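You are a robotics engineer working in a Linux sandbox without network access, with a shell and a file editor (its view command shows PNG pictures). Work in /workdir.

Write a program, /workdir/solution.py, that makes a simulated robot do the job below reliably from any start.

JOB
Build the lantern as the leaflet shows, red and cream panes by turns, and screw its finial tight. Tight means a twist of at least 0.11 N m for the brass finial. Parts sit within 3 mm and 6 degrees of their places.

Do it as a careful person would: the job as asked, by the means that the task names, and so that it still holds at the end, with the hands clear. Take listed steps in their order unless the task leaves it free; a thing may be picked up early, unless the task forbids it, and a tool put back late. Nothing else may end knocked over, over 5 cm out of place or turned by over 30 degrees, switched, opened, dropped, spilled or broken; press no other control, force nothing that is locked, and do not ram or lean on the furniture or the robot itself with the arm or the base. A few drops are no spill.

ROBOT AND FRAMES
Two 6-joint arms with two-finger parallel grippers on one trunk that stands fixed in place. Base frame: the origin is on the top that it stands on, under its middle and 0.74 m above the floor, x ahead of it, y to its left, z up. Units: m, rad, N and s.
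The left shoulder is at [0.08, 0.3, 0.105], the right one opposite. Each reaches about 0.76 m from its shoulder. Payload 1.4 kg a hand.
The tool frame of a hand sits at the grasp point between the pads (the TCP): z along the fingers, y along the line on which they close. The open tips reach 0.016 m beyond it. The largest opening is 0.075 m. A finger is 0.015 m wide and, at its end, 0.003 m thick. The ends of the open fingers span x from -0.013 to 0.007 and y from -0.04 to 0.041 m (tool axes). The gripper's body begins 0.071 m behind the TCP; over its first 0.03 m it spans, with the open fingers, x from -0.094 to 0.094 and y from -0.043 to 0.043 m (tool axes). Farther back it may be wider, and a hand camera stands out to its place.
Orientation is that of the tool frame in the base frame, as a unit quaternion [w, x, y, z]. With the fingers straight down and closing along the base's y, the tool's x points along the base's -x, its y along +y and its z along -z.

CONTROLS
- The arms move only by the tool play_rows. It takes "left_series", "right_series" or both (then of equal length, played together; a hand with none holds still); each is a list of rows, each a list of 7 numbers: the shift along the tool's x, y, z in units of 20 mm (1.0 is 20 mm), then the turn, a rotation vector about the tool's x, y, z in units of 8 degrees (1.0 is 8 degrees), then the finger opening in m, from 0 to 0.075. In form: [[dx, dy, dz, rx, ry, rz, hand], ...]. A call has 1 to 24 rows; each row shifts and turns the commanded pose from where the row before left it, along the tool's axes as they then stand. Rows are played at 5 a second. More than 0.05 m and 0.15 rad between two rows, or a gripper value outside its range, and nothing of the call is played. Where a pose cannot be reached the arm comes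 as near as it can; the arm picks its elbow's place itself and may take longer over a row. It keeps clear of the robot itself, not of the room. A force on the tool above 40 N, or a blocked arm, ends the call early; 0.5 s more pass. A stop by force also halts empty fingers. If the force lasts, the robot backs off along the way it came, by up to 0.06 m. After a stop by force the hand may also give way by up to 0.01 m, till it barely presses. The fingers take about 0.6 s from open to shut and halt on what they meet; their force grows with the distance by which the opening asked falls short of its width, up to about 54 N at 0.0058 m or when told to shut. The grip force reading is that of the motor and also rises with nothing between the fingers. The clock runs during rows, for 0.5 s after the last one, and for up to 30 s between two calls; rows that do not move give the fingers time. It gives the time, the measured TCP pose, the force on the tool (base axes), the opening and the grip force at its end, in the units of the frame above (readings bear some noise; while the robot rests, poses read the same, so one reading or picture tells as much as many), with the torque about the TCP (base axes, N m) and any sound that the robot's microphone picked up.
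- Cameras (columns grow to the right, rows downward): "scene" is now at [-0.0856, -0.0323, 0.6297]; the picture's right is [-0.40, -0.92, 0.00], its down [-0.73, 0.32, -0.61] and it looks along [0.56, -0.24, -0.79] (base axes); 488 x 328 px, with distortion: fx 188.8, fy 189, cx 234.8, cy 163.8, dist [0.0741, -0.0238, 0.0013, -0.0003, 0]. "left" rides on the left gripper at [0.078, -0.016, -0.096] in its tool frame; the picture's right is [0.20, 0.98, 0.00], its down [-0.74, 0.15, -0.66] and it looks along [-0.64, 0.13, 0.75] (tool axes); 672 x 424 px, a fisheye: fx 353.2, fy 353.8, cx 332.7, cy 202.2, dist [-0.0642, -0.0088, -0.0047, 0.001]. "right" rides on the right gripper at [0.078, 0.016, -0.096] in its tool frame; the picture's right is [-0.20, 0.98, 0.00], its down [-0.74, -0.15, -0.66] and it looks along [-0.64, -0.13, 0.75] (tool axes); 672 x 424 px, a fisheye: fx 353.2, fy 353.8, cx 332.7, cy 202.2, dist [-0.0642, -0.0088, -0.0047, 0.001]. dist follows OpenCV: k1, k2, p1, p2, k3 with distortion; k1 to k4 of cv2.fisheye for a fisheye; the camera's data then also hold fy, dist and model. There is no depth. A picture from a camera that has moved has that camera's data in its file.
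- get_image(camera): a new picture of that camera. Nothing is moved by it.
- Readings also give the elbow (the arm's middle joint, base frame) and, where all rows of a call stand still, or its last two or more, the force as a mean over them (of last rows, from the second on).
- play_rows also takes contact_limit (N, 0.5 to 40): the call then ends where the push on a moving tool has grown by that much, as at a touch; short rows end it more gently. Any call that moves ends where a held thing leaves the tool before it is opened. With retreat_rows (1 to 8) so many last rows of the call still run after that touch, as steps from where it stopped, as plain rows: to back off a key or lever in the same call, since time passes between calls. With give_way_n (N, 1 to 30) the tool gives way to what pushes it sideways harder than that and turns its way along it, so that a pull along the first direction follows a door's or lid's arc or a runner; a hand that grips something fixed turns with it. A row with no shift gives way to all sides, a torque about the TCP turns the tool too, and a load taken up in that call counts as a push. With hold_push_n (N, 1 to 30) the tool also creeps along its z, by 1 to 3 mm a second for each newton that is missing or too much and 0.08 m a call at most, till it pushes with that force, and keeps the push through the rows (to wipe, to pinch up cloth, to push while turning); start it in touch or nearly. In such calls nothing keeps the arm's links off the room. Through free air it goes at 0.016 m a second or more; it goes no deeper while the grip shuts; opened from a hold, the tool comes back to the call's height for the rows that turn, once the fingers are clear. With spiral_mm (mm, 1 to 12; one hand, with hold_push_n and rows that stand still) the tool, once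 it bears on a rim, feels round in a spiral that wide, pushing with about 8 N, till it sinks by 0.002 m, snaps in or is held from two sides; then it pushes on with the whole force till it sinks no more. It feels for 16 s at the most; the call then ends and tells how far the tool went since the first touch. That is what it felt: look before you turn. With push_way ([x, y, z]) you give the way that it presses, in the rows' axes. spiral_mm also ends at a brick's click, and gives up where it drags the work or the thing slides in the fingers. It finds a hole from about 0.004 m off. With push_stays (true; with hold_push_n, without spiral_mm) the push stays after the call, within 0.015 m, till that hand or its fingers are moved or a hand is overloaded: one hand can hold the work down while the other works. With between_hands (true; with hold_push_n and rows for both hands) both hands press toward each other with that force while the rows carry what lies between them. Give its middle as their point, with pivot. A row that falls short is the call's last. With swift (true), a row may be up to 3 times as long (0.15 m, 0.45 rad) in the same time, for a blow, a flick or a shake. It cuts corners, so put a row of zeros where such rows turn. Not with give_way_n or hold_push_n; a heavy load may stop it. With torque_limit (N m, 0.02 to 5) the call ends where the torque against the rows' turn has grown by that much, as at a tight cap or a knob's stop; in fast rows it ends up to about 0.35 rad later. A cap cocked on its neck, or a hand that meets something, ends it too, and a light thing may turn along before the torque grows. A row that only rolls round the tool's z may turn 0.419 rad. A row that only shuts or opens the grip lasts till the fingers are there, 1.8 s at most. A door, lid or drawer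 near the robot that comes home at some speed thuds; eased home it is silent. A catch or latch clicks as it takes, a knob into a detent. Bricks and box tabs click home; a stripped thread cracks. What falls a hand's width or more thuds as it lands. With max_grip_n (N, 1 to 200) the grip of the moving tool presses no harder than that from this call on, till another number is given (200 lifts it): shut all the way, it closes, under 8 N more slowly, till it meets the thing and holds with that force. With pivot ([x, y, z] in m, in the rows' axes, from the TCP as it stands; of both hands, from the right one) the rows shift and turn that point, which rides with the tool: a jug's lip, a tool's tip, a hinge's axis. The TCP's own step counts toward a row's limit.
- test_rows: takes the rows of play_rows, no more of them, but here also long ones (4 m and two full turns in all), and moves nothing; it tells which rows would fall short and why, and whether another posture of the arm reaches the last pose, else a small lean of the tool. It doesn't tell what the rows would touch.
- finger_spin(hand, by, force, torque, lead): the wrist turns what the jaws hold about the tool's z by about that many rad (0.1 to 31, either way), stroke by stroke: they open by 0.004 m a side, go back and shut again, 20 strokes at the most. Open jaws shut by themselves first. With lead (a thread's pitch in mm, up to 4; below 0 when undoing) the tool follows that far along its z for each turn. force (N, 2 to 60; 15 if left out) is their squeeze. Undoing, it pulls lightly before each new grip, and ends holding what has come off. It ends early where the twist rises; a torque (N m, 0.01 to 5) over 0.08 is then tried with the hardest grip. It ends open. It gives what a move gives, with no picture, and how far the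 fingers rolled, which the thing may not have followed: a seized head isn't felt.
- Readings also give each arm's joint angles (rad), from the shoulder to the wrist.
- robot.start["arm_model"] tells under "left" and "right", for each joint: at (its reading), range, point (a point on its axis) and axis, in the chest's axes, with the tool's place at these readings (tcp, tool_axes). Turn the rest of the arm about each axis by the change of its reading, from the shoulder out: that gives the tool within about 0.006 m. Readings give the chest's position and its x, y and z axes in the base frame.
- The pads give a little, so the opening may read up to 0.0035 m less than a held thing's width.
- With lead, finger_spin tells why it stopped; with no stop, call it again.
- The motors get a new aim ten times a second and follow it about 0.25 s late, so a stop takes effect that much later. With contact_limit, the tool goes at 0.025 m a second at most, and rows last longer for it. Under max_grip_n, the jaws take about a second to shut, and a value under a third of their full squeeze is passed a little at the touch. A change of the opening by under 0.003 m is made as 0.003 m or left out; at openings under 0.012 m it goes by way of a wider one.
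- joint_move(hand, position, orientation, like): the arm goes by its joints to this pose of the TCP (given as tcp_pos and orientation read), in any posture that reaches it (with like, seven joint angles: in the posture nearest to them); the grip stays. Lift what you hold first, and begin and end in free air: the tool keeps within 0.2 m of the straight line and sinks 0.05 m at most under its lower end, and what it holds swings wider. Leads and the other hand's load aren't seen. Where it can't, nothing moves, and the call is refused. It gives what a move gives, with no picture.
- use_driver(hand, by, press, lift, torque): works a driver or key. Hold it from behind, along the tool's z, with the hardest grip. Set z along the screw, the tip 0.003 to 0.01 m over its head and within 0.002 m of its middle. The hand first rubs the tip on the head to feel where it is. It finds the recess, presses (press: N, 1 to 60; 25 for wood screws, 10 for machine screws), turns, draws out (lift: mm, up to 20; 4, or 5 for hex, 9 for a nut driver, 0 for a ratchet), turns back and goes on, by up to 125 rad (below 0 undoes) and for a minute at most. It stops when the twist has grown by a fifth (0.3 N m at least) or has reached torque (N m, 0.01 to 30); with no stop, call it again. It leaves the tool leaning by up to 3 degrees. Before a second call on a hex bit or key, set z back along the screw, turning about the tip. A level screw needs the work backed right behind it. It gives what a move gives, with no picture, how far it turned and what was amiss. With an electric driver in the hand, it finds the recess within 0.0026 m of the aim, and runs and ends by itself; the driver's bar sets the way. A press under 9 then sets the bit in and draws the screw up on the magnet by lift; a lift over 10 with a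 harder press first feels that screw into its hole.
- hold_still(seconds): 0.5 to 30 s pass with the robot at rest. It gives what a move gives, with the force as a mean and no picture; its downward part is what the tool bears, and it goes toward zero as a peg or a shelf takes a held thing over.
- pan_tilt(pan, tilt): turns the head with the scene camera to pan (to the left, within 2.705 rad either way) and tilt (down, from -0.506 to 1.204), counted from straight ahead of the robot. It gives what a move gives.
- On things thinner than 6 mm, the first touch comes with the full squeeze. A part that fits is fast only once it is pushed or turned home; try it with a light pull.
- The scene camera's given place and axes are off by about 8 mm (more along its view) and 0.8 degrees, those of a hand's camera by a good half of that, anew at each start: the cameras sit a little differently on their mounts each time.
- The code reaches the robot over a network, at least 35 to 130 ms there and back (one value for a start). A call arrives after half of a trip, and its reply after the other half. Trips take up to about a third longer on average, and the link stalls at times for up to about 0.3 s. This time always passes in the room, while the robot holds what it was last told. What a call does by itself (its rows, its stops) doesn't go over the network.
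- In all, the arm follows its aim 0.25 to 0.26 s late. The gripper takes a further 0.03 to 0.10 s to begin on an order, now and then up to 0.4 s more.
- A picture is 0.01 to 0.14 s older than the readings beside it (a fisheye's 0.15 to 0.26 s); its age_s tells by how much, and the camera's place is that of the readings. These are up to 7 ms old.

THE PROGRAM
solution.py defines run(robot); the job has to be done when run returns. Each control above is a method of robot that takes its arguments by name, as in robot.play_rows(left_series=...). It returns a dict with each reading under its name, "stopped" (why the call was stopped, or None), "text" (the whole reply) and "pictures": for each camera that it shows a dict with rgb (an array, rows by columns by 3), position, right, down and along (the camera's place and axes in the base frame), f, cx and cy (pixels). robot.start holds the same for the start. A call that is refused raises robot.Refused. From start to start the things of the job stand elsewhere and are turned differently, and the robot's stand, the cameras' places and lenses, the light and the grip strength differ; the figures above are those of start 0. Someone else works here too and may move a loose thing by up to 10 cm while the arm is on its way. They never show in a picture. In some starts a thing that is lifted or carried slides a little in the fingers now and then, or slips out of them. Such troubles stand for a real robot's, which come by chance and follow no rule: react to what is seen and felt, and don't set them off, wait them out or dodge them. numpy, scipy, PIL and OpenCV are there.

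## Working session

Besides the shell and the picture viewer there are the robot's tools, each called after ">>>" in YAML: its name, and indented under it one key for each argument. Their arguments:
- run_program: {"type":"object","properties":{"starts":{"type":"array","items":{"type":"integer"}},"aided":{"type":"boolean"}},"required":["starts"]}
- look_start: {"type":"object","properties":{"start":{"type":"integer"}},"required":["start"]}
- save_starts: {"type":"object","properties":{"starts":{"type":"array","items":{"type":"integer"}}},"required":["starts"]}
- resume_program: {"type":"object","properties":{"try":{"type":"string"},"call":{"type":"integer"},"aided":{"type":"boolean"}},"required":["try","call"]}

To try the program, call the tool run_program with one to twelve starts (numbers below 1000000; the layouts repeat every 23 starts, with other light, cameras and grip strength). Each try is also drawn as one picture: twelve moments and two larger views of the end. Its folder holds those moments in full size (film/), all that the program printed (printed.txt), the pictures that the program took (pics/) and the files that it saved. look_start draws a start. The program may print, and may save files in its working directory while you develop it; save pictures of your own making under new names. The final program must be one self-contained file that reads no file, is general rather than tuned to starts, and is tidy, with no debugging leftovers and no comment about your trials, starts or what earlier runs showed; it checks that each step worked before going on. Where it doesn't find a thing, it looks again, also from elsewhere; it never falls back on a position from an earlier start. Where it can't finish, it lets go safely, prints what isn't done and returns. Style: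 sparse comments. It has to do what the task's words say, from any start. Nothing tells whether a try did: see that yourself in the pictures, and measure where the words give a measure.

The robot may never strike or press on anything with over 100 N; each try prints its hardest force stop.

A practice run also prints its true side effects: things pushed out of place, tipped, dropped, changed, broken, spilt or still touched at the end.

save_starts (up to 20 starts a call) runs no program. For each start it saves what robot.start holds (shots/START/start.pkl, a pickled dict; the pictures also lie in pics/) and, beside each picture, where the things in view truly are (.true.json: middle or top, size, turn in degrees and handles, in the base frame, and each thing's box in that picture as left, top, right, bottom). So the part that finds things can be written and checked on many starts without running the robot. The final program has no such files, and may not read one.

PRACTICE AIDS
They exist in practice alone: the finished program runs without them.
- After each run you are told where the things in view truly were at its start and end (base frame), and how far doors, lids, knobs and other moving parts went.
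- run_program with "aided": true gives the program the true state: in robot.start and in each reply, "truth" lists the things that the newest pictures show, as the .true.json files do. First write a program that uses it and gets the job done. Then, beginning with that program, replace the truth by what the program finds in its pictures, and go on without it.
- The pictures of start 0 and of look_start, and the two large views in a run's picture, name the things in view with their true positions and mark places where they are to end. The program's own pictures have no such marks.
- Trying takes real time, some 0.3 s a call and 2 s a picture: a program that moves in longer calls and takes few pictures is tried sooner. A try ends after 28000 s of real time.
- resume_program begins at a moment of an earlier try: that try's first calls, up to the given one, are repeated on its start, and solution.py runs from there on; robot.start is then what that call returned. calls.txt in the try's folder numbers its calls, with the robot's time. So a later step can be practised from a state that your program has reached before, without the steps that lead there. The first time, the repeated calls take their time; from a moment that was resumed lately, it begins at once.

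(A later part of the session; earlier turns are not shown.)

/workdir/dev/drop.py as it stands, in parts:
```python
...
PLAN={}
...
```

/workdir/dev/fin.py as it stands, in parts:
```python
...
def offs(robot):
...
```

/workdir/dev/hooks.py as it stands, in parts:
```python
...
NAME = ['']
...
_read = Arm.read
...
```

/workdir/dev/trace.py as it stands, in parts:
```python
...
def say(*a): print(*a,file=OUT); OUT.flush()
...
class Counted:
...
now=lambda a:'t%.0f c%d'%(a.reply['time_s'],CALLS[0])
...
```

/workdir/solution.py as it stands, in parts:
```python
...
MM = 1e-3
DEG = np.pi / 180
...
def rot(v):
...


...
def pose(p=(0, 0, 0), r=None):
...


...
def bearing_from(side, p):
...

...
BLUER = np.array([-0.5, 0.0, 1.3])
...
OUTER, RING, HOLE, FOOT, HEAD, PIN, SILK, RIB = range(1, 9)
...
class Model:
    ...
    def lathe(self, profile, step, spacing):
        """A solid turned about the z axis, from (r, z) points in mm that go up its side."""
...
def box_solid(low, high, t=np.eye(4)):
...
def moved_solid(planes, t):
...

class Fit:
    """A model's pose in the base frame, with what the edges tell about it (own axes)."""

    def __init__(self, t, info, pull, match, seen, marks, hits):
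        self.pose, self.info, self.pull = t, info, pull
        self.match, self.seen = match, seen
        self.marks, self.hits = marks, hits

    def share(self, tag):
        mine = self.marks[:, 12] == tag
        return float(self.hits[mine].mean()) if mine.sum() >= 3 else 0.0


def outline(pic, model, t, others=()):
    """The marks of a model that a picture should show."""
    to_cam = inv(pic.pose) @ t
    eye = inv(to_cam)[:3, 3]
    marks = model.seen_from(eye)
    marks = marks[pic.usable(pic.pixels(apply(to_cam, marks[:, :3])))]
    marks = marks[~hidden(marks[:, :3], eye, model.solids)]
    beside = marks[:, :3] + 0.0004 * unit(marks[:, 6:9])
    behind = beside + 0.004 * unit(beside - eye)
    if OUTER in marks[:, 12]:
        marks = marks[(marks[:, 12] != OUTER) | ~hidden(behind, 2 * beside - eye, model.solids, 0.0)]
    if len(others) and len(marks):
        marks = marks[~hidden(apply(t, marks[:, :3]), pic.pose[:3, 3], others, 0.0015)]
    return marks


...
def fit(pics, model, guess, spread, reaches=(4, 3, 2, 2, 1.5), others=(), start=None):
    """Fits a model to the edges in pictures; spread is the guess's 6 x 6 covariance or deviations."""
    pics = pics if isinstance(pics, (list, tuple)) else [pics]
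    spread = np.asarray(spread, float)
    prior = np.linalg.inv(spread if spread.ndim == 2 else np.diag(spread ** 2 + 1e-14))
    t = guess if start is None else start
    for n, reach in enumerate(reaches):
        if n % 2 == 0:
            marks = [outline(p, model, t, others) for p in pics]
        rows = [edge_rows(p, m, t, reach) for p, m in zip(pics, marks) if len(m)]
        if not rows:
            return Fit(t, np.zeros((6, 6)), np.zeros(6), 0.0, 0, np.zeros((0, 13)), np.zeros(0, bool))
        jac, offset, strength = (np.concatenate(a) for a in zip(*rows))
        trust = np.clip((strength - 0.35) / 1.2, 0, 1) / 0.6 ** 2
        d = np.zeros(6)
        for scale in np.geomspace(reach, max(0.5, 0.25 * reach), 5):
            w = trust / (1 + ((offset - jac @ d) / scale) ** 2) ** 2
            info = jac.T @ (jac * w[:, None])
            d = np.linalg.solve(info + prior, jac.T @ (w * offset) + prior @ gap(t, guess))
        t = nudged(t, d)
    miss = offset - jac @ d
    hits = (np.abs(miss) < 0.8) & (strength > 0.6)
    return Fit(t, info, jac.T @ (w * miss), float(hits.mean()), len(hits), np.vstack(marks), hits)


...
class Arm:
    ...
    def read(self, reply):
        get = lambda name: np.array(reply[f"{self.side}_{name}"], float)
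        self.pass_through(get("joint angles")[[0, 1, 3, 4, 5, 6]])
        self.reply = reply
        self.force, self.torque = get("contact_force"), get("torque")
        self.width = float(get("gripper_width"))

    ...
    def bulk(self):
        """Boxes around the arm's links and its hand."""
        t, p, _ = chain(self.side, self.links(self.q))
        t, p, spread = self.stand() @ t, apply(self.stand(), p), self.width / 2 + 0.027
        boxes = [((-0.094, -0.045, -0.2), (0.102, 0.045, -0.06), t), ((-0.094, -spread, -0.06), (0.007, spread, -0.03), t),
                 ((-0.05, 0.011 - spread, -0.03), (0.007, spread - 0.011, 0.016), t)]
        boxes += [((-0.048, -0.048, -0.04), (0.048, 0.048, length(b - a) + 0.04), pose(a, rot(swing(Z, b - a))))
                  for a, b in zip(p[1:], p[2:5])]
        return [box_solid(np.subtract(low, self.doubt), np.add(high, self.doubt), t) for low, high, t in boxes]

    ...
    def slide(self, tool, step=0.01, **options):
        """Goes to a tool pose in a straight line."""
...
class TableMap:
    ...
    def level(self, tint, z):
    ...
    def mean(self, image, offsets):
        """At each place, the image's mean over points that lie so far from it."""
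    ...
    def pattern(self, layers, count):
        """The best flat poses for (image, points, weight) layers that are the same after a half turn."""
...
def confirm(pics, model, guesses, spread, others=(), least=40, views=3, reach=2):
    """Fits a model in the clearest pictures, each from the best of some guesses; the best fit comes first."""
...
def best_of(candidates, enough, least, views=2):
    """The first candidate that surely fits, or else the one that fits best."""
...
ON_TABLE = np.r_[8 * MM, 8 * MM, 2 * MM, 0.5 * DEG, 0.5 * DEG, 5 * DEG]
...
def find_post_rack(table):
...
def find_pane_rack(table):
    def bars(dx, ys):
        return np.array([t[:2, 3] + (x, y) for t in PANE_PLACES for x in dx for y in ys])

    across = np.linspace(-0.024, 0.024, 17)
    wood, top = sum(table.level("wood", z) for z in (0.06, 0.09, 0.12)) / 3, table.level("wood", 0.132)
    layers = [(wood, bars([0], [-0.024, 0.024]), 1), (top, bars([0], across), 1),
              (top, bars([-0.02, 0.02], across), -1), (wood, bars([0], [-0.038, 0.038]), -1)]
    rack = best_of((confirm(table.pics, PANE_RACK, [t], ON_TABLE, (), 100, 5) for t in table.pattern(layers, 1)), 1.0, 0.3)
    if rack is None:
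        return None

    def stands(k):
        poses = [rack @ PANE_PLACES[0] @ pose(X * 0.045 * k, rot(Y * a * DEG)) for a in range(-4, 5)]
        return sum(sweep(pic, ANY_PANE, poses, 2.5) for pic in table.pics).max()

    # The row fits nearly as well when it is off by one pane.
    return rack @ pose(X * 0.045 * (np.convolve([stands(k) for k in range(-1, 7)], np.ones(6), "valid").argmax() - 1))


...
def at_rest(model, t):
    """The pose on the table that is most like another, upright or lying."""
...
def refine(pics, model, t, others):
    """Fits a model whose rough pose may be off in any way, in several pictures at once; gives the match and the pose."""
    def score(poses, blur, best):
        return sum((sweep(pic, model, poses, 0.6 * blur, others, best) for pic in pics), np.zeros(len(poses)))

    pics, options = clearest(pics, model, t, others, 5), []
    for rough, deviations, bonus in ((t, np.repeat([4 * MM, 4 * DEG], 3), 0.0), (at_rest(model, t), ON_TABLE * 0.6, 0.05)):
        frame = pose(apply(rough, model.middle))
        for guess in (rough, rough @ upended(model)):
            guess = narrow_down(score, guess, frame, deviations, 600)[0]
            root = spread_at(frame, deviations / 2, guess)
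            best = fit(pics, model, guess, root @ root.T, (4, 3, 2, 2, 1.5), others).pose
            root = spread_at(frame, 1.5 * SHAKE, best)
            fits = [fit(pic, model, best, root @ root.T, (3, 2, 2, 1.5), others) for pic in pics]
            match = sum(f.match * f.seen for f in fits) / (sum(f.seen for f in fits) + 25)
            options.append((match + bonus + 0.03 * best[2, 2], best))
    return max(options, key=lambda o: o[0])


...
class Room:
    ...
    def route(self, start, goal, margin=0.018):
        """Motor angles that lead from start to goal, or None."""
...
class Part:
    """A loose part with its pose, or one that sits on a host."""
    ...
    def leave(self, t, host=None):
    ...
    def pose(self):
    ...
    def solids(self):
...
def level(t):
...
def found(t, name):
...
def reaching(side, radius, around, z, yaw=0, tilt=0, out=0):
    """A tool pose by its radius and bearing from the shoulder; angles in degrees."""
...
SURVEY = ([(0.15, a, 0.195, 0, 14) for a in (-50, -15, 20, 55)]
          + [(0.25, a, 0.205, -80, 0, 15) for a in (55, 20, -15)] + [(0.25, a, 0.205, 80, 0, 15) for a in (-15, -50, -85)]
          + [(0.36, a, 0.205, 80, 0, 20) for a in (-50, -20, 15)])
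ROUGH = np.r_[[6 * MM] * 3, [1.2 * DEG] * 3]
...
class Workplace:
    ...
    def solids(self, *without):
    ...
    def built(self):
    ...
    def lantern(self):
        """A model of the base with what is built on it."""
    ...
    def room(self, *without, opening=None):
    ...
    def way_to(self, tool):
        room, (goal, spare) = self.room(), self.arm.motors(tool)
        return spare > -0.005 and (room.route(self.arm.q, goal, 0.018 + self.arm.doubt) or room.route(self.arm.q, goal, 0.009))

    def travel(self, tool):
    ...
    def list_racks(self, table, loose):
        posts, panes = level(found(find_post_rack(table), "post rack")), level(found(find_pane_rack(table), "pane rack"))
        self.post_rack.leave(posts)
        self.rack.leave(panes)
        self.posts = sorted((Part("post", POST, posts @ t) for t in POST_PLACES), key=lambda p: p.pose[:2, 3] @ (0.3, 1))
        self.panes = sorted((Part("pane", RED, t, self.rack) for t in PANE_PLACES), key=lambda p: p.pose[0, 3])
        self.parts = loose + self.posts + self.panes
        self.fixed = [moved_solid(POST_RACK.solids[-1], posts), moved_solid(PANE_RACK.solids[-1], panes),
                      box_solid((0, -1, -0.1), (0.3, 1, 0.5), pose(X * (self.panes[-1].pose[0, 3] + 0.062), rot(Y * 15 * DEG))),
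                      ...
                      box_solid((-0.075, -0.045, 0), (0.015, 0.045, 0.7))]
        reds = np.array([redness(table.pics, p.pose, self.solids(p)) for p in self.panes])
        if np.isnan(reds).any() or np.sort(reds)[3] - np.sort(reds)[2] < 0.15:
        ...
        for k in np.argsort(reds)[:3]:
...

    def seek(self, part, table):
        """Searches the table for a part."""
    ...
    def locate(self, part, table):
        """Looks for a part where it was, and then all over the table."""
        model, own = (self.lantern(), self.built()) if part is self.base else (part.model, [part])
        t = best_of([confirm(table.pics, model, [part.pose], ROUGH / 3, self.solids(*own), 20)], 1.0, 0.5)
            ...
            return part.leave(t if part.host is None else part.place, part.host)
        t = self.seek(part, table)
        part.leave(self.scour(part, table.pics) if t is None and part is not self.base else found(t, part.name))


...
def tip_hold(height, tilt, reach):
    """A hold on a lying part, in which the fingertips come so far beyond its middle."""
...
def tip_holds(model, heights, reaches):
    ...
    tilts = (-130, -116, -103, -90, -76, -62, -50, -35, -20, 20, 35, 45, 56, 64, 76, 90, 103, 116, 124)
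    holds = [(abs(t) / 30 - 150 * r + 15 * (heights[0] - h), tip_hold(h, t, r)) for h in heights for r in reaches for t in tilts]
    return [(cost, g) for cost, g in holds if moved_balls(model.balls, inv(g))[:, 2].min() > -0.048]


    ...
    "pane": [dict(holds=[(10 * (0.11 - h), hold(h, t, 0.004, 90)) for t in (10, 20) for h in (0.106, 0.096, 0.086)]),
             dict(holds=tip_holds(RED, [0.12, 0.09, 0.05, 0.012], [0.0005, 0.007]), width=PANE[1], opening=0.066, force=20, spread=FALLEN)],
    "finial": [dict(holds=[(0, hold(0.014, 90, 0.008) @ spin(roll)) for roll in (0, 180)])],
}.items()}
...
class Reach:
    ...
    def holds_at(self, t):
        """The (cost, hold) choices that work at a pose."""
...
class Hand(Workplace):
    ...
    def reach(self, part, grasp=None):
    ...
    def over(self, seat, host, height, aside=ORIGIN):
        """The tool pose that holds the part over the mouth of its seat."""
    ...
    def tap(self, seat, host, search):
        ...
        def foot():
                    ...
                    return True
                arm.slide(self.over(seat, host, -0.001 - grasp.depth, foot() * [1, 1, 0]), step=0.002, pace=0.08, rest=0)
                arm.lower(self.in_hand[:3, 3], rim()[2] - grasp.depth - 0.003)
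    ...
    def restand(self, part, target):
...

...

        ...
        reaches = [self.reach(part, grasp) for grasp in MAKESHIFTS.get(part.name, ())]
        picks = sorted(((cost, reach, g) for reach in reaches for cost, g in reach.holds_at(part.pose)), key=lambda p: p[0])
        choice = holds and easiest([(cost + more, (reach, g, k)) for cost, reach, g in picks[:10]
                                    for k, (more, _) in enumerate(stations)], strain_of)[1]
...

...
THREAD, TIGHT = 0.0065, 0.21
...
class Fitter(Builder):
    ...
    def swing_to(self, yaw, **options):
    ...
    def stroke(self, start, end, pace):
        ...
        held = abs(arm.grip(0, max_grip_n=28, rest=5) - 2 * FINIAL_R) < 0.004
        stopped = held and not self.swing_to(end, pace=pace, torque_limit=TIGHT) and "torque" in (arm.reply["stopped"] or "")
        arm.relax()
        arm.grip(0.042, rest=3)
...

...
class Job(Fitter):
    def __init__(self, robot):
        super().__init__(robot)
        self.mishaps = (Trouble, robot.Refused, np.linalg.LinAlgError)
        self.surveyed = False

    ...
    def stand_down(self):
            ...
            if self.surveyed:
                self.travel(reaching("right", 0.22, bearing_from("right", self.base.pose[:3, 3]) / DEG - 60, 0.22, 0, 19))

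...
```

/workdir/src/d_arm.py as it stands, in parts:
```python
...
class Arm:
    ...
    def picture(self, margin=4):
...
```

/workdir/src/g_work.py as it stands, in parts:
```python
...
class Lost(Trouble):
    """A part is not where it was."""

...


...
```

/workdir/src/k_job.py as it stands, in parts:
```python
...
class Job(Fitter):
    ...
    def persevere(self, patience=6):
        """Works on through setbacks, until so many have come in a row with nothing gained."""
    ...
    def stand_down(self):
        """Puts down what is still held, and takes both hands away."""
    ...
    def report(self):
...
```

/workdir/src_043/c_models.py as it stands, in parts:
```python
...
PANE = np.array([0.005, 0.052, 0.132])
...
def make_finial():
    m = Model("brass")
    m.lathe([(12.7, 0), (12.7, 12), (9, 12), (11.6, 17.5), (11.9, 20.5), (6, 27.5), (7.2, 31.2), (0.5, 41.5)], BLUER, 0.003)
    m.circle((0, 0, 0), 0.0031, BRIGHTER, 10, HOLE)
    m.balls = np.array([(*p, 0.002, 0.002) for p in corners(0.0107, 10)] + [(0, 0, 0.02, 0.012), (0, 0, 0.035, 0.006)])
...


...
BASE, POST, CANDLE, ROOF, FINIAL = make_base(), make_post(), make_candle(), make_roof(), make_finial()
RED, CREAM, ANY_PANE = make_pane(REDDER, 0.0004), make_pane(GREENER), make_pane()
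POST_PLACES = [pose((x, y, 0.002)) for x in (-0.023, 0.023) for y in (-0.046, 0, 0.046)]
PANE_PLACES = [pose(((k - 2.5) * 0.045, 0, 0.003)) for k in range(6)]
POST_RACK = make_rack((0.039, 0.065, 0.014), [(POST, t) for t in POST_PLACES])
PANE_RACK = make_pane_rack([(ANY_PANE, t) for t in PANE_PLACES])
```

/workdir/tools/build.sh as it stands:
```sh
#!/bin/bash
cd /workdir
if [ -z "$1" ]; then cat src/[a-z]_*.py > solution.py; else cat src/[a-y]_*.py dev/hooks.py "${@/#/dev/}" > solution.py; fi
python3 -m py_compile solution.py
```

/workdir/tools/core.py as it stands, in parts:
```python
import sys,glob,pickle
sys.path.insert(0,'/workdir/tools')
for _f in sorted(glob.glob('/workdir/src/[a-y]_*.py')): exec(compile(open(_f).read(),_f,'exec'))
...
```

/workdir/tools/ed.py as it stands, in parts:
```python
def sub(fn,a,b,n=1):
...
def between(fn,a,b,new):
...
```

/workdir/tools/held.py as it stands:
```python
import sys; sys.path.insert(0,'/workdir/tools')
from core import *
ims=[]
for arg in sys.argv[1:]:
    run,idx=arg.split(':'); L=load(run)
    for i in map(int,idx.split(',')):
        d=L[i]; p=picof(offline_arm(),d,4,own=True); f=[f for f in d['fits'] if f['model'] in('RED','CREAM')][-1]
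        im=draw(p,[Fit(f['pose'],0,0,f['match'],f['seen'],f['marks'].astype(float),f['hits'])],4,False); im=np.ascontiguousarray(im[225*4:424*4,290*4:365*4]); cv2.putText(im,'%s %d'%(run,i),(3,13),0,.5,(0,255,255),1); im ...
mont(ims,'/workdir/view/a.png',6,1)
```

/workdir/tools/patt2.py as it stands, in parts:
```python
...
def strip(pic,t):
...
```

```bash
cd /workdir; ls runs/047_start38 | grep -v state_ ; ls runs/047_start38/pics | head -5; head -c 1500 runs/047_start38/calls.txt; echo; tail -n 3 runs/047_start38/calls.txt | cut -c1-600; cat dev/hooks.py; cat dev/trace.py; cat dev/fin.py dev/p2.py; df -h /workdir | tail -1
```

```text
calls.txt
film
film.png
log.pkl
pics
printed.txt
rec.pkl
solution.py
trace.txt
1035_right.json
1035_right.png
1078_right.json
1078_right.png
1112_right.json
1 0.8 s joint_move
2 2.6 s play_rows
3 4.4 s play_rows
4 5.2 s joint_move
5 6.9 s play_rows
6 8.1 s play_rows
7 10.7 s play_rows
8 10.8 s get_image
9 13.0 s play_rows
10 13.1 s get_image
11 15.3 s play_rows
12 15.4 s get_image
13 17.6 s play_rows
14 17.7 s get_image
15 21.1 s play_rows
16 21.2 s get_image
17 23.4 s play_rows
18 23.5 s get_image
19 25.7 s play_rows
20 25.8 s get_image
21 31.2 s play_rows
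22 31.3 s get_image
23 33.5 s play_rows
24 33.6 s get_image
25 35.8 s play_rows
26 35.9 s get_image
27 38.5 s play_rows
28 38.6 s get_image
29 40.8 s play_rows
30 40.9 s get_image
31 43.3 s play_rows
32 43.4 s get_image
33 55.8 s play_rows
34 55.9 s get_image
35 59.1 s play_rows
36 59.2 s get_image
37 62.9 s play_rows
38 63.0 s get_image
39 66.0 s play_rows
40 66.1 s get_image
41 68.7 s play_rows
42 68.8 s get_image
43 82.3 s play_rows
44 82.4 s get_image
45 83.2 s joint_move
46 85.0 s play_rows
47 86.0 s play_rows
48 86.7 s play_rows
49 87.5 s play_rows
50 88.3 s play_rows
51 89.3 s play_rows
52 89.4 s get_image
53 92.8 s play_rows
54 95.2 s play_rows
55 95.3 s get_image
56 100.8 s play_rows
57 100.9 s get_image
58 102.5 s joint_move
59 103.7 s play_rows
60 104.6 s play_rows
61 105.4 s play_rows
62 106.2 s play_rows
63 107.1 s play_rows
64 107.2 s get_image
65 108.4 s play_rows
66 109.2 s play_rows
67 109.9 s play_rows
68 110.7 s play_rows
69 111.5 s play_rows
70 113.9 s play_rows
71 115.2 s play_rows
72 116.5 s play_rows
73 117.3 s play_rows
74 119.3 s play_rows
75 120.5 s p
1166 2031.5 s play_rows
1167 2036.8 s play_rows
1168 2036.9 s get_image


# ================================================================ development only
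import pickle, time
np.set_printoptions(precision=4, suppress=True, linewidth=190)
LOG = []
REC = []
NAME = ['']
VERB = [True]
def tr(items, name): return [t for t in items if name in t['name']]
def dump():
    pickle.dump(LOG, open('log.pkl', 'wb')); pickle.dump(REC, open('rec.pkl', 'wb'))
def _picture(self, margin=4):
    r = self.robot.get_image(camera=self.side); d = dict(r['pictures'][self.side])
    d.update(name=NAME[0], cam=self.side, truth=r.get('truth'), q=self.q, slack=self.slack, g=self.width, errors=self.errors.copy(), origin=self.origin, time=self.reply['time_s'], rec=len(REC), fits=[])
    LOG.append(d); self.truth = r.get('truth')
    pic = Picture(d); pic.q, pic.slack, pic.width = self.q, self.slack, self.width; pic.index = len(LOG) - 1; pic.balance(self.gains); d['gains'] = self.gains
    self.place(pic, margin); return pic
Arm.picture = _picture
def scene(robot):
    r = robot.get_image(camera='scene'); d = dict(r['pictures']['scene']); d.update(name=NAME[0], cam='scene', truth=r.get('truth'), fits=[]); LOG.append(d); return r.get('truth')
_fit = fit
def fit(pics, model, guess, spread, *a, **k):
    f = _fit(pics, model, guess, spread, *a, **k)
    if NAME[0] != 'survey' and hasattr(pics, 'index') and not isinstance(pics, (list, tuple)):
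        name = next((n for n, v in globals().items() if v is model), '?')
        LOG[pics.index]['fits'].append(dict(model=name, guess=guess, spread=spread, pose=f.pose, match=f.match, seen=f.seen, marks=f.marks[:, :3].astype(np.float32), hits=f.hits))
    return f
_read = Arm.read
def _logread(self, reply):
    _read(self, reply)
    extra = [l for l in reply['text'].split('\n') if l and not l.startswith(('time_s', 'left_', 'right_', 'chest', 'head pan', 'right joints allow', 'left joints allow', 'stops so far: ')) or 'stopped' in l]
    REC.append(dict(name=NAME[0], side=self.side, t=reply['time_s'], q=self.q, aim=getattr(self, 'aim', None), f=self.force, T=self.torque, g=self.width, gf=reply[self.side + '_grip_force'], tool=self.tool, extra=extra))
    if VERB[0] and len(REC) > 2 and (extra or reply.get('stopped')): say('   [%s %.1f]' % (NAME[0], reply['time_s']), *extra)
Arm.read = _logread
def mm(v): return np.round(np.asarray(v) / MM, 1)
def six(d): return np.round(np.asarray(d) / np.r_[[MM] * 3, [DEG] * 3], 1)
def show(a, tag=''):
    t = a.tool
    print(tag, 't', a.reply['time_s'], 'p', mm(t[:3, 3]), 'aim-q', None if a.aim is None else np.round((a.aim - a.q) / DEG, 1), 'F', a.force, 'T', a.torque, 'g', a.width, a.reply[a.side + '_grip_force'])
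def run(robot):
    try: probe(robot)
    finally: dump()
import traceback
OUT=open('trace.txt','w')
def say(*a): print(*a,file=OUT); OUT.flush()
CALLS=[0]
class Counted:
    def __init__(s,r): s.r=r; s.start=r.start; s.Refused=r.Refused
    def __getattr__(s,n):
        f=getattr(s.r,n)
        def g(**k):
            o=f(**k); CALLS[0]+=1; return o
        return g
MID={'base':.016,'candle':.032,'post':.073,'pane':.066,'roof':.034,'finial':.0205}
def truth_of(a,name,near,within=.06):
    c=[t for t in (getattr(a,'truth',None) or []) if t['name'].endswith(name) and length(np.array(t['centre'])-near)<within]
    return min(c,key=lambda t:length(np.array(t['centre'])-near)) if c else None
def tcheck(w,part,t):
    p=apply(t,Z*MID[part.name]); u=truth_of(w.arm,part.name,p)
    if not u: return 'no truth'
    return 'true-est %s tilt %s/%.1f'%(mm(np.array(u['centre'])-p-OFF[0]),u['tilt'],lean(t)/DEG)
OFF=[np.zeros(3)]
LAST=[None]
_fit2=fit
def fit(*a,**k):
    LAST[0]=_fit2(*a,**k); return LAST[0]
def wrap_method(cls,name,before=None,after=None):
    f=getattr(cls,name)
    def g(self,*a,**k):
        b=before(self,*a,**k) if before else None
        try: r=f(self,*a,**k)
        except Trouble as e:
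            if after:
                try: after(self,b,e,*a,**k)
                except Exception: pass
            raise
        if after: after(self,b,r,*a,**k)
        return r
    setattr(cls,name,g)
lf=lambda:'%.2f/%d'%(LAST[0].match,LAST[0].seen)
now=lambda a:'t%.0f c%d'%(a.reply['time_s'],CALLS[0])
def _take(w,part,g,grasp):
    NAME[0]='take '+part.name; say('TAKE',part.name,mm(part.pose[:2,3]),'tilt %d h %.3f w %.0f lean %.0f'%(round(np.arccos(np.clip(-g[2,2],-1,1))/DEG*np.sign(-g[2,0] or 1)),g[2,3],grasp.width/MM,lean(part.pose)/DEG),now(w.arm))
wrap_method(Hand,'take',_take,lambda w,b,r,*a:say('  taken',r or '',w.arm.width,w.arm.reply['right_grip_force']))
wrap_method(Hand,'see',lambda w,p,s:p.pose,lambda w,b,r,p,s:p.host is None and say('  see',len(LOG)-1,six(gap(b,LAST[0].pose)),lf(),tcheck(w,p,LAST[0].pose)))
def _sl(w,b,r,pic):
    u=truth_of(w.arm,'lantern base',w.base.pose[:3,3],.2)
    d=np.array(u['centre'])-apply(w.base.pose,Z*.016) if u else None
    if u and length(d)<.008: OFF[0]=d
    say('  lantern',pic.index,six(gap(b,LAST[0].pose)),lf(),'true-est',mm(d) if u else None)
wrap_method(Hand,'see_lantern',lambda w,p:w.base.pose,_sl)
wrap_method(Hand,'see_held',lambda w,p,*a:w.in_hand,lambda w,b,r,pic,*a:say('  held',pic.index,'slid %.1f'%(r/MM),six(gap(np.eye(4),w.in_hand@inv(b))),lf(),'used' if b is not w.in_hand else 'kept',tcheck(w,w.held,pic.tool@w.in_hand)))
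def wrap_fn(name,after):
    f=globals()[name]
    def g(*a,**k):
        r=f(*a,**k); after(r,*a,**k); return r
    globals()[name]=g
wrap_fn('foot_shift',lambda r,pic,t:say('   foot',pic.index,None if r is None else mm(r)))
wrap_fn('pane_has_slid',lambda r,pic,t:r and say('!  SLID',pic.index))
wrap_method(Hand,'square',lambda w:say('! square',now(w.arm)),lambda w,b,r:say('  squared',r or '',six(gap(np.eye(4),w.in_hand@w.planned_hold)),now(w.arm)))
wrap_method(Hand,'see_rack',lambda w,p:w.rack.pose,lambda w,b,r,pic:say('  rack',pic.index,six(gap(b,LAST[0].pose)),lf()))
CUR={}
def _put(w,seat,host): NAME[0]='put '+w.held.name; CUR.update(w=w,seat=seat,part=w.held,host=host); say(' PUT',now(w.arm))
wrap_method(Hand,'put',_put,lambda w,b,r,seat,host:say('  DONE',r or '',tcheck(w,CUR['part'],placed(seat,host))))
def _steer(a,b,r,tip,goal,*x,**k):
    if not r: say('  steer failed',mm(goal-apply(a.tool,tip)),(a.q/DEG).round(),now(a))
wrap_method(Arm,'steer',None,_steer)
def _rel(a,tip):
    w=CUR['w']; c=unit(a.tool[:3,1]*[1,1,0]); return mm(np.array([c,np.cross(Z,c),Z])@(apply(a.tool,tip)-(placed(CUR['seat'],CUR['host']))[:3,3]))
def _lower(a,b,r,tip,h):
    if b is not None: say('  lower',b,'->',_rel(a,tip),r,'F',a.force[2],now(a))
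wrap_method(Arm,'lower',lambda a,tip,h:_rel(a,tip) if NAME[0].startswith('put') else None,_lower)
def save(w,fn):
    pickle.dump(dict(arms=[{k:getattr(a,k) for k in('errors','origin','doubt','slack','opening','load','gains')} for a in sorted((w.arm,w.other),key=lambda a:a.side)],extra={k:getattr(w,k) for k in('steadied','tight','surveyed','planned_hold','unsure')},grasp=next(((n,k) for n in GRASPS for k,g in enumerate([GRASPS[n]]+MAKESHIFTS.get(n,[])) if g is w.grasp),None),zz={},racks=(w.rack.place,w.post_rack.place),errors=w.arm.errors,slack=w.arm.slack,opening=w.arm.opening,fixed=w.fixed,off=OFF[0],held=w.parts.index(w.held) if w.held else None,in_hand=w.in_hand,
        parts=[(p.name,next(n for n,v in globals().items() if v is p.model),p.place,'rack' if p.host is w.rack else w.parts.index(p.host) if p.host else None) for p in w.parts],astray=[p.astray for p in w.parts]),open(fn,'wb'))
def restore(w,fn):
    d=pickle.load(open(fn,'rb')); w.arm.errors,w.arm.slack,w.arm.opening,w.fixed,OFF[0],w.in_hand=d['errors'],d['slack'],d['opening'],d['fixed'],d['off'],d['in_hand']
    w.arm.doubt=0.0; w.surveyed=True; w.__dict__.update(d.get('extra',{}))
    if 'arms' in d:
        for a,v in zip((w.other,w.arm),d['arms']): a.__dict__.update(v)
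    else: w.fixed=w.fixed[:-1]
    w.parts=[Part(n,globals()[m],t) for n,m,t,h in d['parts']]
    for p,(n,m,t,h),a in zip(w.parts,d['parts'],d['astray']): p.host=None if h is None else w.rack if h=='rack' else w.parts[h]; p.astray=a
    w.rack.place,w.post_rack.place=d['racks']
    if d.get('grasp'): n,k=d['grasp']; w.grasp=([GRASPS[n]]+MAKESHIFTS.get(n,[]))[k]
    one=lambda n:[p for p in w.parts if p.name==n]
    w.base,w.roof,w.candle,w.finial=(one(n)[0] for n in('base','roof','candle','finial')); w.posts,w.panes=one('post'),one('pane')
    w.held=None if d['held'] is None else w.parts[d['held']]; CALLS[0]=int(fn.split('_c')[-1].split('.')[0])
wrap_method(Hand,'see_roof',None,lambda w,b,r,pic:say('  roof',pic.index,six(gap(pose(Z*ROOF_Z),same_turn(w.roof.place,np.eye(4)))),lf()))
wrap_method(Fitter,'see_finial',None,lambda w,b,r:say('  gap',r if isinstance(r,Exception) else mm(r),lf(),ftruth(w),now(w.arm)))
wrap_method(Fitter,'stroke',None,lambda w,b,r,*a:r and say('  stroke',a,r,now(w.arm)))

def _mark(name):
    def before(w,*a,**k):
        NAME[0]=name
        if w.surveyed and w.arm.side=='right': save(w,'state_c%d.pkl'%CALLS[0])
        if name!='install': say('*',name,now(w.arm))
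    return before
for _n in('survey','install','draw_base_near','straighten_panes','steady_roof','fetch','screw_finial','regain','stand_down'): wrap_method(Job,_n,_mark(_n) if _n!='fetch' else (lambda w,p,t:p.name=='finial' and _mark('fetch')(w)))
def _why(w,b,r,*a):
    if isinstance(r,Exception): say('!',repr(r),now(w.arm),'<',' '.join('%s:%d'%(f.name,f.lineno) for f in traceback.extract_tb(r.__traceback__)[1:] if f.name!='g'))
wrap_method(Job,'work',None,_why); wrap_method(Job,'regain',None,_why)
wrap_method(Job,'locate',lambda w,p,*a:p.pose,lambda w,b,r,p,*a:say('  locate',p.name,r or '',six(gap(b,p.pose)),p.host and p.host.name,tcheck(w,p,p.pose)))
def _slants(w,b,r):
    out=[]; T=[t for d in LOG[-5:] for t in d['truth'] or []]; bs=[t for t in T if t['name']=='lantern base']
    if bs:
        B=same_turn(flat(*bs[0]['centre'][:2],bs[0]['yaw']*DEG),w.base.pose)
        for pane in w.panes:
            u=[(x,t['tilt']) for t in T if t['name'].endswith('silk pane') for x in [apply(inv(B@pane.place),t['centre'])] if length(x-Z*.065)<.009]
            out.append(int(np.sign(u[-1][0][0])*u[-1][1]) if u else None)
    say('! slants',len(LOG)-5,r if isinstance(r,Exception) else np.array(r)/DEG,'true',out)
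wrap_method(Job,'slants',None,_slants)

wrap_method(Hand,'set_down',lambda w,t:(NAME.__setitem__(0,'set '+w.held.name),say(' SET',mm(t[:3,3]),'lean %.0f yaw %.0f'%(lean(t)/DEG,heading(t[:3,0] if lean(t)<1 else t[:3,2])/DEG),now(w.arm)),w.held)[2],lambda w,b,r,t:say('  set',r or '',tcheck(w,b,b.pose),now(w.arm)))
wrap_fn('refine',lambda f,pics,model,t,o:f[0]>.35 and say('   refine',len(pics),mm(apply(t,model.middle)),'->',mm(apply(f[1],model.middle)),'lean %.1f %.2f'%(lean(f[1])/DEG,f[0])))
wrap_fn('knocked',lambda r,pics,t,o:r is None or say('! not straight',mm(t[:3,3]),r[:2,2].round(2),pics[0].index))
wrap_method(Job,'scour',lambda w,p,pics:say('  scour',p.name,pics[0].index,pics[-1].index))
def ftruth(w):
    u=[t for t in w.arm.truth if t['name']=='brass finial']; r=[t for t in w.arm.truth if t['name']=='lantern roof']
    return [(t['centre'],t['yaw'],t['tilt']) for t in u+r]
def rd(w,tag,top):
    a=w.arm; t=a.tool@w.in_hand
    lag=(a.aim-a.q-a.friction(a.q)[0])/DEG if a.aim is not None else np.zeros(6)
    say(tag,mm(t[:3,3]-top),'lean %.1f yaw %.1f'%(lean(t)/DEG,wrap(heading(a.tool[:3,2])-bearing_from('right',top))/DEG),'lag',lag.round(1),'F',a.force,'T',a.torque,a.width,now(a),a.reply['stopped'] or '')
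def offs(robot):
    T=scene(robot); b=[t for t in T if t['name']=='lantern base']
    if not b: return 'no base'
    b=b[0]; B=flat(*b['centre'][:2],b['yaw']*DEG); out=['base %s %s'%(b['centre'][:2],b['yaw'])]
    for t in T:
        for n,pl,h in(('post',socket_place,.073),('pane',slot_place,.066)):
            if t['name'].endswith(n) and 'model' not in t['name']:
                d=[apply(inv(B@pl(k)),t['centre'])-Z*h for k in range(6)]; k=np.argmin([length(x) for x in d]); out.append('%s%d %s %s'%(n[:2],k,(d[k]/MM).round().astype(int),t['tilt']))
        if t['name']=='lantern roof': out.append('roof %s yaw %.0f tilt %s'%((apply(inv(B),t['centre'])/MM).round(),wrap((t['yaw']-b['yaw'])*DEG,60*DEG)/DEG,t['tilt']))
    return ' | '.join(out)
def pinch(w,k,roll,back=0,depth=.010):
    return w.roof.pose@spin(30+60*k)@pose((BASE_R*np.cos(30*DEG)+.016-depth+back,0,.016),hand_axes(np.pi,90*DEG))@spin(roll)
def probe(robot):
    robot=Counted(robot); w=Job(robot); NAME[0]='survey'
    try:
        w.persevere(4); w.stand_down(); w.report(); say(offs(robot))
    except Exception as e:
        print('ERROR',NAME[0],repr(e)); say(traceback.format_exc()); scene(robot); w.arm.picture()
    print(now(w.arm))
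/dev/vda        252G  7.2G   75G   9% /
```

View /workdir/start0/pics/000_scene.png

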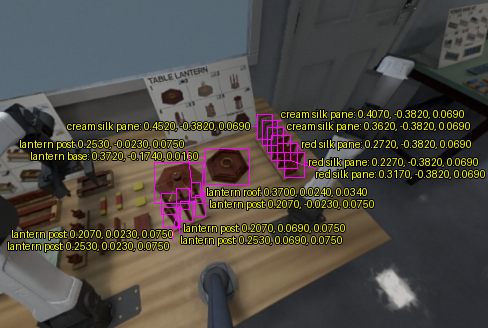

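```bash
cd /workdir; cp -r src src_047; tools/build.sh; cat > tools/unused.py <<'E'
import ast,collections,re
src=open('/workdir/solution.py').read(); t=ast.parse(src)
names=collections.Counter(re.findall(r'[A-Za-z_]\w*',src))
for n in ast.walk(t):
    if isinstance(n,(ast.FunctionDef,ast.ClassDef)) and names[n.name]<2: print('def',n.name)
    if isinstance(n,ast.Name) and isinstance(n.ctx,ast.Store) and names[n.id]<2: print('var',n.id,n.lineno)
    if isinstance(n,ast.FunctionDef):
        loads={m.id for m in ast.walk(n) if isinstance(m,ast.Name) and isinstance(m.ctx,ast.Load)}
        for a in [a.arg for a in n.args.args]+[m.id for m in ast.walk(n) if isinstance(m,ast.Name) and isinstance(m.ctx,ast.Store)]:
            if a not in loads and a not in('_','self'): print('local',n.name,a)
st={n.attr for n in ast.walk(t) if isinstance(n,ast.Attribute) and isinstance(n.ctx,ast.Store)}
ld={n.attr for n in ast.walk(t) if isinstance(n,ast.Attribute) and isinstance(n.ctx,ast.Load)}
print('attrs',st-ld)
for i,l in enumerate(src.split('\n')):
    if len(l)>120: print('long',i+1,len(l),l.strip()[:60])
print(len(src.split('\n')))
E
python3 tools/unused.py; grep -n "OUTER\|RING\b\|HOLE\|FOOT\|HEAD\|PIN\b\|SILK\|RIB" solution.py | cut -c1-150; cat tools/ed.py
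```

```text
def run
def share
attrs {'pull', 'torque'}
long 744 124 m.lathe([(12.7, 0), (12.7, 12), (9, 12), (11.6, 17.5), (11.9
long 862 123 boxes = [((-0.094, -0.045, -0.2), (0.102, 0.045, -0.06), t),
long 1227 123 rack = best_of((confirm(table.pics, PANE_RACK, [t], ON_TABLE
long 1296 121 """Fits a model whose rough pose may be off in any way, in s
long 1301 123 for rough, deviations, bonus in ((t, np.repeat([4 * MM, 4 * 
long 1551 122 + [(0.25, a, 0.205, -80, 0, 15) for a in (55, 20, -15)] + [(
long 1605 127 return spare > -0.005 and (room.route(self.arm.q, goal, 0.01
long 1719 121 posts, panes = level(found(find_post_rack(table), "post rack
long 1722 121 self.posts = sorted((Part("post", POST, posts @ t) for t in 
long 1726 128 box_solid((0, -1, -0.1), (0.3, 1, 0.5), pose(X * (self.panes
long 1802 129 holds = [(abs(t) / 30 - 150 * r + 15 * (heights[0] - h), tip
long 1820 123 0.005, 0.032, 50, 0.013, (0.6 * MM, 1.1 * MM), np.r_[3 * MM,
long 1834 140 dict(holds=tip_holds(RED, [0.12, 0.09, 0.05, 0.012], [0.0005
long 1912 128 return near if np.isinf(near) else near + 0.5 * (strain(self
long 2196 121 arm.slide(self.over(seat, host, -0.001 - grasp.depth, foot()
long 2258 124 picks = sorted(((cost, reach, g) for reach in reaches for co
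long 2508 125 stopped = held and not self.swing_to(end, pace=pace, torque_
long 2611 122 self.travel(reaching("right", 0.22, bearing_from("right", se
2628
284:OUTER, RING, HOLE, FOOT, HEAD, PIN, SILK, RIB = range(1, 9)
346:                self.rim(r0, z0, below, above, step, 4 + int(r0 / 0.0004), OUTER)
348:                self.round(r0, z0, r1, z1, step, 1 + int((z1 - z0) / spacing), OUTER)
471:    if OUTER in marks[:, 12]:
472:        marks = marks[(marks[:, 12] != OUTER) | ~hidden(behind, 2 * beside - eye, model.solids, 0.0)]
599:    m.circle((0, 0, RING_TOP), 0.0192, TO_BRASS, 36, RING)
600:    m.circle((0, 0, RING_TOP), 0.0231, -TO_BRASS, 36, RING)
605:        m.circle(c + SOCKET_TOP * Z, 0.0040, BRIGHTER, 12, HOLE)
676:    for end, s, tag in ((0.0, 1, FOOT), (POST_LENGTH, -1, HEAD)):
695:            m.line((face, w * inner, rail), (face, w * inner, z - frame), -w * Y, to_silk, 16, SILK)
696:            m.line((face, -inner, end), (face, inner, end), -w * Z, to_silk, 10, SILK)
705:    m.circle((0, 0, CANDLE_TOP), 0.019, -Z, 36, RING)
706:    m.round(0.0043, 0.0523, 0.001, 0.066, BLUER, 4, PIN)
707:    m.rim(0.0043, 0.0523, (1, -0.4), (1, 0.25), BLUER, 12, PIN)
724:    m.circle((0, 0, HUB_TOP), HUB_R, ANY, 28, RING)
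727:    m.round(0.0021, HUB_TOP, 0.0021, STUD_TOP, -TO_BRASS, 4, PIN)
731:            m.rod(a * r0 + z0 * Z, a * r1 + z1 * Z, 0.00086, -TO_BRASS, 6, RIB)
745:    m.circle((0, 0, 0), 0.0031, BRIGHTER, 10, HOLE)
1368:    scores = [s for s in (sweep(pic, POST, poses, 3.0, others, post, HEAD) for pic in pics) if s.any()]
2346:                scores = sweep(pic, pane.model, poses, 1.5, self.solids(pane), tag=SILK)
def sub(fn,a,b,n=1):
    fn='/workdir/'+(fn if '/' in fn else [f for f in ['src/'+x for x in __import__('os').listdir('/workdir/src')] if f.startswith('src/'+fn)][0])
    s=open(fn).read(); assert s.count(a)>=1,(fn,a); assert n==0 or s.count(a)==1,('many',fn,a); open(fn,'w').write(s.replace(a,b))
def between(fn,a,b,new):
    fn='/workdir/'+(fn if '/' in fn else [f for f in ['src/'+x for x in __import__('os').listdir('/workdir/src')] if f.startswith('src/'+fn)][0])
    s=open(fn).read(); i=s.index(a); j=s.index(b,i) if b else len(s); open(fn,'w').write(s[:i]+new+s[j:])
```

```bash
cd /workdir; cat > /tmp/e1.py <<'E'
import sys,re; sys.path.insert(0,'/workdir/tools')
from ed import *
sub('b_','OUTER, RING, HOLE, FOOT, HEAD, PIN, SILK, RIB = range(1, 9)','OUTER, HEAD, SILK = 1, 2, 3')
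between('b_','class Fit:','def outline(','''# A model's pose in the base frame, what the edges tell about it (own axes), the share of marks met and their number.
Fit = collections.namedtuple("Fit", "pose info match seen")


''')
sub('b_','return Fit(t, np.zeros((6, 6)), np.zeros(6), 0.0, 0, np.zeros((0, 13)), np.zeros(0, bool))','return Fit(t, np.zeros((6, 6)), 0.0, 0)')
sub('b_','''    miss = offset - jac @ d
    hits = (np.abs(miss) < 0.8) & (strength > 0.6)
    return Fit(t, info, jac.T @ (w * miss), float(hits.mean()), len(hits), np.vstack(marks), hits)''','''    hits = (np.abs(offset - jac @ d) < 0.8) & (strength > 0.6)
    return Fit(t, info, float(hits.mean()), len(hits))''')
s=open('/workdir/src/c_models.py').read(); s=re.sub(r', (RING|HOLE|PIN|RIB)\)',')',s); s=s.replace('(0.0, 1, FOOT)','(0.0, 1, 0)'); open('/workdir/src/c_models.py','w').write(s)
sub('c_','''    m.lathe([(12.7, 0), (12.7, 12), (9, 12), (11.6, 17.5), (11.9, 20.5), (6, 27.5), (7.2, 31.2), (0.5, 41.5)], BLUER, 0.003)
''','''    profile = [(12.7, 0), (12.7, 12), (9, 12), (11.6, 17.5), (11.9, 20.5), (6, 27.5), (7.2, 31.2), (0.5, 41.5)]
    m.lathe(profile, BLUER, 0.003)
''')
sub('d_','self.force, self.torque = get("contact_force"), get("torque")\n        self.width = float(get("gripper_width"))','self.force, self.width = get("contact_force"), float(get("gripper_width"))')
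sub('d_','''(0.102, 0.045, -0.06), t), ((-0.094, -spread, -0.06), (0.007, spread, -0.03), t),''','''(0.102, 0.045, -0.06), t),
                 ((-0.094, -spread, -0.06), (0.007, spread, -0.03), t),''')
sub('e_','''    rack = best_of((confirm(table.pics, PANE_RACK, [t], ON_TABLE, (), 100, 5) for t in table.pattern(layers, 1)), 1.0, 0.3)''','''    fits = [confirm(table.pics, PANE_RACK, [t], ON_TABLE, (), 100, 5) for t in table.pattern(layers, 1)]
    rack = best_of(fits, 1.0, 0.3)''')
sub('e_','"""Fits a model whose rough pose may be off in any way, in several pictures at once; gives the match and the pose."""','"""The match and the pose of a model whose rough pose may be off in any way, from several pictures at once."""')
sub('e_','''    for rough, deviations, bonus in ((t, np.repeat([4 * MM, 4 * DEG], 3), 0.0), (at_rest(model, t), ON_TABLE * 0.6, 0.05)):
''','''    starts = (t, np.repeat([4 * MM, 4 * DEG], 3), 0.0), (at_rest(model, t), ON_TABLE * 0.6, 0.05)
    for rough, deviations, bonus in starts:
''')
sub('g_','''for a in (55, 20, -15)] + [(0.25''','''for a in (55, 20, -15)]
          + [(0.25''')
sub('g_','''        return spare > -0.005 and (room.route(self.arm.q, goal, 0.018 + self.arm.doubt) or room.route(self.arm.q, goal, 0.009))''','''        if spare <= -0.005:
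            return None
        return room.route(self.arm.q, goal, 0.018 + self.arm.doubt) or room.route(self.arm.q, goal, 0.009)''')
between('g_','        posts, panes = level(found(find_post_rack','        reds = np.array','''        """Notes both racks with their stock, and the leaflet, the other kit and the trunk as things to keep off."""
        posts = level(found(find_post_rack(table), "post rack"))
        panes = level(found(find_pane_rack(table), "pane rack"))
        self.post_rack.leave(posts)
        self.rack.leave(panes)
        self.posts = [Part("post", POST, posts @ t) for t in POST_PLACES]
        self.panes = [Part("pane", RED, t, self.rack) for t in PANE_PLACES]
        self.posts.sort(key=lambda p: p.pose[:2, 3] @ (0.3, 1))
        self.panes.sort(key=lambda p: p.pose[0, 3])
        self.parts = loose + self.posts + self.panes
        leaflet = pose(X * (self.panes[-1].pose[0, 3] + 0.062), rot(Y * 15 * DEG))
        self.fixed = [moved_solid(POST_RACK.solids[-1], posts), moved_solid(PANE_RACK.solids[-1], panes),
                      box_solid((0, -1, -0.1), (0.3, 1, 0.5), leaflet),
                      box_solid((0.12, posts[1, 3] + 0.1, 0), (1, 1, 0.07)),
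                      box_solid((-0.075, -0.045, 0), (0.015, 0.045, 0.7))]
''')
between('g_','        model, own = (self.lantern(), self.built())','        t = self.seek(part, table)\n        part.leave(self.scour','''        if part.host is not None or part.name not in ("post", "pane"):
            model, own = (self.lantern(), self.built()) if part is self.base else (part.model, [part])
            t = best_of([confirm(table.pics, model, [part.pose], ROUGH / 3, self.solids(*own), 20)], 1.0, 0.5)
            if t is not None:
                return part.leave(t if part.host is None else part.place, part.host)
''')
sub('h_','''    holds = [(abs(t) / 30 - 150 * r + 15 * (heights[0] - h), tip_hold(h, t, r)) for h in heights for r in reaches for t in tilts]''','''    holds = [(abs(t) / 30 - 150 * r + 15 * (heights[0] - h), tip_hold(h, t, r))
             for h, r, t in itertools.product(heights, reaches, tilts)]''')
sub('h_','''0.013, (0.6 * MM, 1.1 * MM), np.r_[3''','''0.013, (0.6 * MM, 1.1 * MM),
                  np.r_[3''')
sub('h_','''[0.0005, 0.007]), width=PANE[1], opening''','''[0.0005, 0.007]),
                  width=PANE[1], opening''')
sub('h_','''        return near if np.isinf(near) else near + 0.5 * (''','''        if np.isinf(near):
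            return near
        return near + 0.5 * (''')
sub('i_','''                arm.slide(self.over(seat, host, -0.001 - grasp.depth, foot() * [1, 1, 0]), step=0.002, pace=0.08, rest=0)''','''                home = self.over(seat, host, -0.001 - grasp.depth, foot() * [1, 1, 0])
                arm.slide(home, step=0.002, pace=0.08, rest=0)''')
sub('i_','''        picks = sorted(((cost, reach, g) for reach in reaches for cost, g in reach.holds_at(part.pose)), key=lambda p: p[0])
''','''        picks = [(cost, reach, g) for reach in reaches for cost, g in reach.holds_at(part.pose)]
        picks.sort(key=lambda p: p[0])
''')
sub('j_','''        stopped = held and not self.swing_to(end, pace=pace, torque_limit=TIGHT) and "torque" in (arm.reply["stopped"] or "")
''','''        halted = held and not self.swing_to(end, pace=pace, torque_limit=TIGHT)
        stopped = halted and "torque" in (arm.reply["stopped"] or "")
''')
sub('k_','''                self.travel(reaching("right", 0.22, bearing_from("right", self.base.pose[:3, 3]) / DEG - 60, 0.22, 0, 19))''','''                aside = bearing_from("right", self.base.pose[:3, 3]) / DEG - 60
                self.travel(reaching("right", 0.22, aside, 0.22, 0, 19))''')
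sub('k_','(Trouble, robot.Refused, np.linalg.LinAlgError)','(Trouble, robot.Refused, ValueError)')
sub('dev/hooks.py',"marks=f.marks[:, :3].astype(np.float32), hits=f.hits))","marks=MARKS[0][:, :3].astype(np.float32), hits=np.ones(len(MARKS[0]), bool)))")
sub('dev/hooks.py',"_fit = fit\n","MARKS = [None]\n_outline = outline\ndef outline(*a, **k):\n    MARKS[0] = _outline(*a, **k); return MARKS[0]\n_fit = fit\n")
sub('dev/hooks.py',"    _read(self, reply)\n","    _read(self, reply); self.torque = np.array(reply[self.side + '_torque'])\n")
E
python3 /tmp/e1.py && tools/build.sh && python3 tools/unused.py; grep -n "\.pull\|\.share\|\.hits\|Fit(" src/* tools/*.py dev/trace.py dev/fin.py | head; python3 -c "
import solution; print('ok')"
```

```text
def run
attrs set()
2639
src/b_vision.py:320:            return Fit(t, np.zeros((6, 6)), 0.0, 0)
src/b_vision.py:330:    return Fit(t, info, float(hits.mean()), len(hits))
src/h_hand.py:95:        self.odds *= 1 - self.hits(at)
src/h_hand.py:99:        merit = cv2.filter2D(self.odds, -1, self.hits(0.0), borderType=cv2.BORDER_CONSTANT)
tools/core.py:11:        if isinstance(it,Fit): u=pic.project(apply(it.pose,it.marks[:,:3])); h=it.hits
tools/fits.py:11:        for f in last.values(): fs.append(Fit(f['pose'],0,0,f['match'],f['seen'],f['marks'].astype(float),f['hits']))
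tools/held.py:8:        im=draw(p,[Fit(f['pose'],0,0,f['match'],f['seen'],f['marks'].astype(float),f['hits'])],4,False); im=np.ascontiguousarray(im[225*4:424*4,290*4:365*4]); cv2.putText(im,'%s %d'%(run,i),(3,13),0,.5,(0,255,255),1); ims.append(im)
ok
```

```bash
cd /workdir; sed -i 's/isinstance(it,Fit)/isinstance(it,DFit)/' tools/core.py; sed -i 's/fs.append(Fit(/fs.append(DFit(/' tools/fits.py; sed -i 's/\[Fit(f/[DFit(f/' tools/held.py; head -12 tools/core.py | cut -c1-220; for d in runs/0[234]*; do n=$(grep -c "^TAKE" $d/trace.txt 2>/dev/null); echo "$d takes $n :" $(grep -h "check_grip\|! DROP\|! square" $d/trace.txt 2>/dev/null | sed 's/ t[0-9]* c.*//; s/ is not where it was//; s/ at row.*//' | tr '\n' ';' | cut -c1-200); done
```

```text
import sys,glob,pickle
sys.path.insert(0,'/workdir/tools')
for _f in sorted(glob.glob('/workdir/src/[a-y]_*.py')): exec(compile(open(_f).read(),_f,'exec'))
from logm import load,bright,rundir
from mont import mont
np.set_printoptions(precision=4,suppress=True,linewidth=190)
def draw(pic,items,scale=2,crop=True,text='',pad=12):
    im=cv2.resize(bright(pic.rgb[...,::-1]),None,fx=scale,fy=scale,interpolation=cv2.INTER_CUBIC); allu=[]
    cs,_=cv2.findContours(cv2.resize(pic.blind,None,fx=scale,fy=scale,interpolation=cv2.INTER_NEAREST),cv2.RETR_LIST,cv2.CHAIN_APPROX_NONE); cv2.drawContours(im,cs,-1,(255,100,0),1)
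    for it in items:
        if isinstance(it,DFit): u=pic.project(apply(it.pose,it.marks[:,:3])); h=it.hits
        else:
runs/020_start0 takes 3 :
runs/021_start0 takes 13 :
runs/022_start0 takes 3 :
runs/023_start0 takes 0 :
runs/024_start0 takes 2 :
runs/025_start0 takes 0 :
runs/026_start0 takes 0 :
runs/027_start0 takes 0 :
runs/028_start0 takes 0 :
runs/029_start0 takes 2 :
runs/030_start0 takes 0 :
runs/031_start0 takes 0 :
runs/032_start0 takes 0 :
runs/033_start0 takes 2 :
runs/034_start11 takes 16 :
runs/034_start2 takes 13 :
runs/034_start3 takes 16 :
runs/034_start5 takes 16 :
runs/034_start7 takes 17 :
runs/034_start8 takes 1 :
runs/035_start2 takes 0 :
runs/036_start8 takes 16 :
runs/037_start8 takes 0 :
runs/038_start8 takes 0 :
runs/039_start8 takes 0 :
runs/040_start14 takes 17 :
runs/040_start15 takes 15 :
runs/040_start16 takes 0 :
runs/040_start17 takes 11 : ! Lost('the pane');
runs/040_start2 takes 11 :
runs/040_start24 takes 16 :
runs/040_start27 takes 17 :
runs/040_start3 takes 16 :
runs/041_start17 takes 14 :
runs/041_start2 takes 18 :
runs/042_start17 takes 5 : ! square;! square;! square;! square;! square; self.check_grip(); File "solution.py", line 1511, in check_grip;
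runs/043_start17 takes 1 : ! DROP;! Lost('the candle');
runs/043_start2 takes 14 : ! DROP;! Lost('the pane');! DROP;! Lost('the pane');
runs/044_start34 takes 22 : ! Lost('the candle');! Lost('the base');! DROP;! Lost('the post');! DROP;! Lost('the post');! square;
runs/044_start38 takes 10 : ! square;
runs/047_start38 takes 10 : ! DROP;! Lost('the finial');
```

```bash
cd /workdir; sed -i 's/^def draw(pic/DFit=collections.namedtuple("DFit","pose a b match seen marks hits")\ndef draw(pic/' tools/core.py; cat > dev/p20.py <<'E'
def probe(robot):
    robot=Counted(robot); w=Job(robot); NAME[0]='survey'
    y=[t for t in robot.start['truth'] if t['name']=='lantern base'][0]['centre'][1]
    if abs(y+.174)<.01: PLAN.update(candle=[5],roof=[3])
    else: PLAN.update(candle=[9],roof=[6])
    try:
        w.persevere(4); w.stand_down(); w.report(); say(offs(robot))
    except Exception as e:
        print('ERROR',NAME[0],repr(e)); say(traceback.format_exc()); say(offs(robot)); w.arm.picture()
    print(now(w.arm))
E
tools/build.sh trace.py fin.py drop.py p20.py
```

```text
(no output)
```

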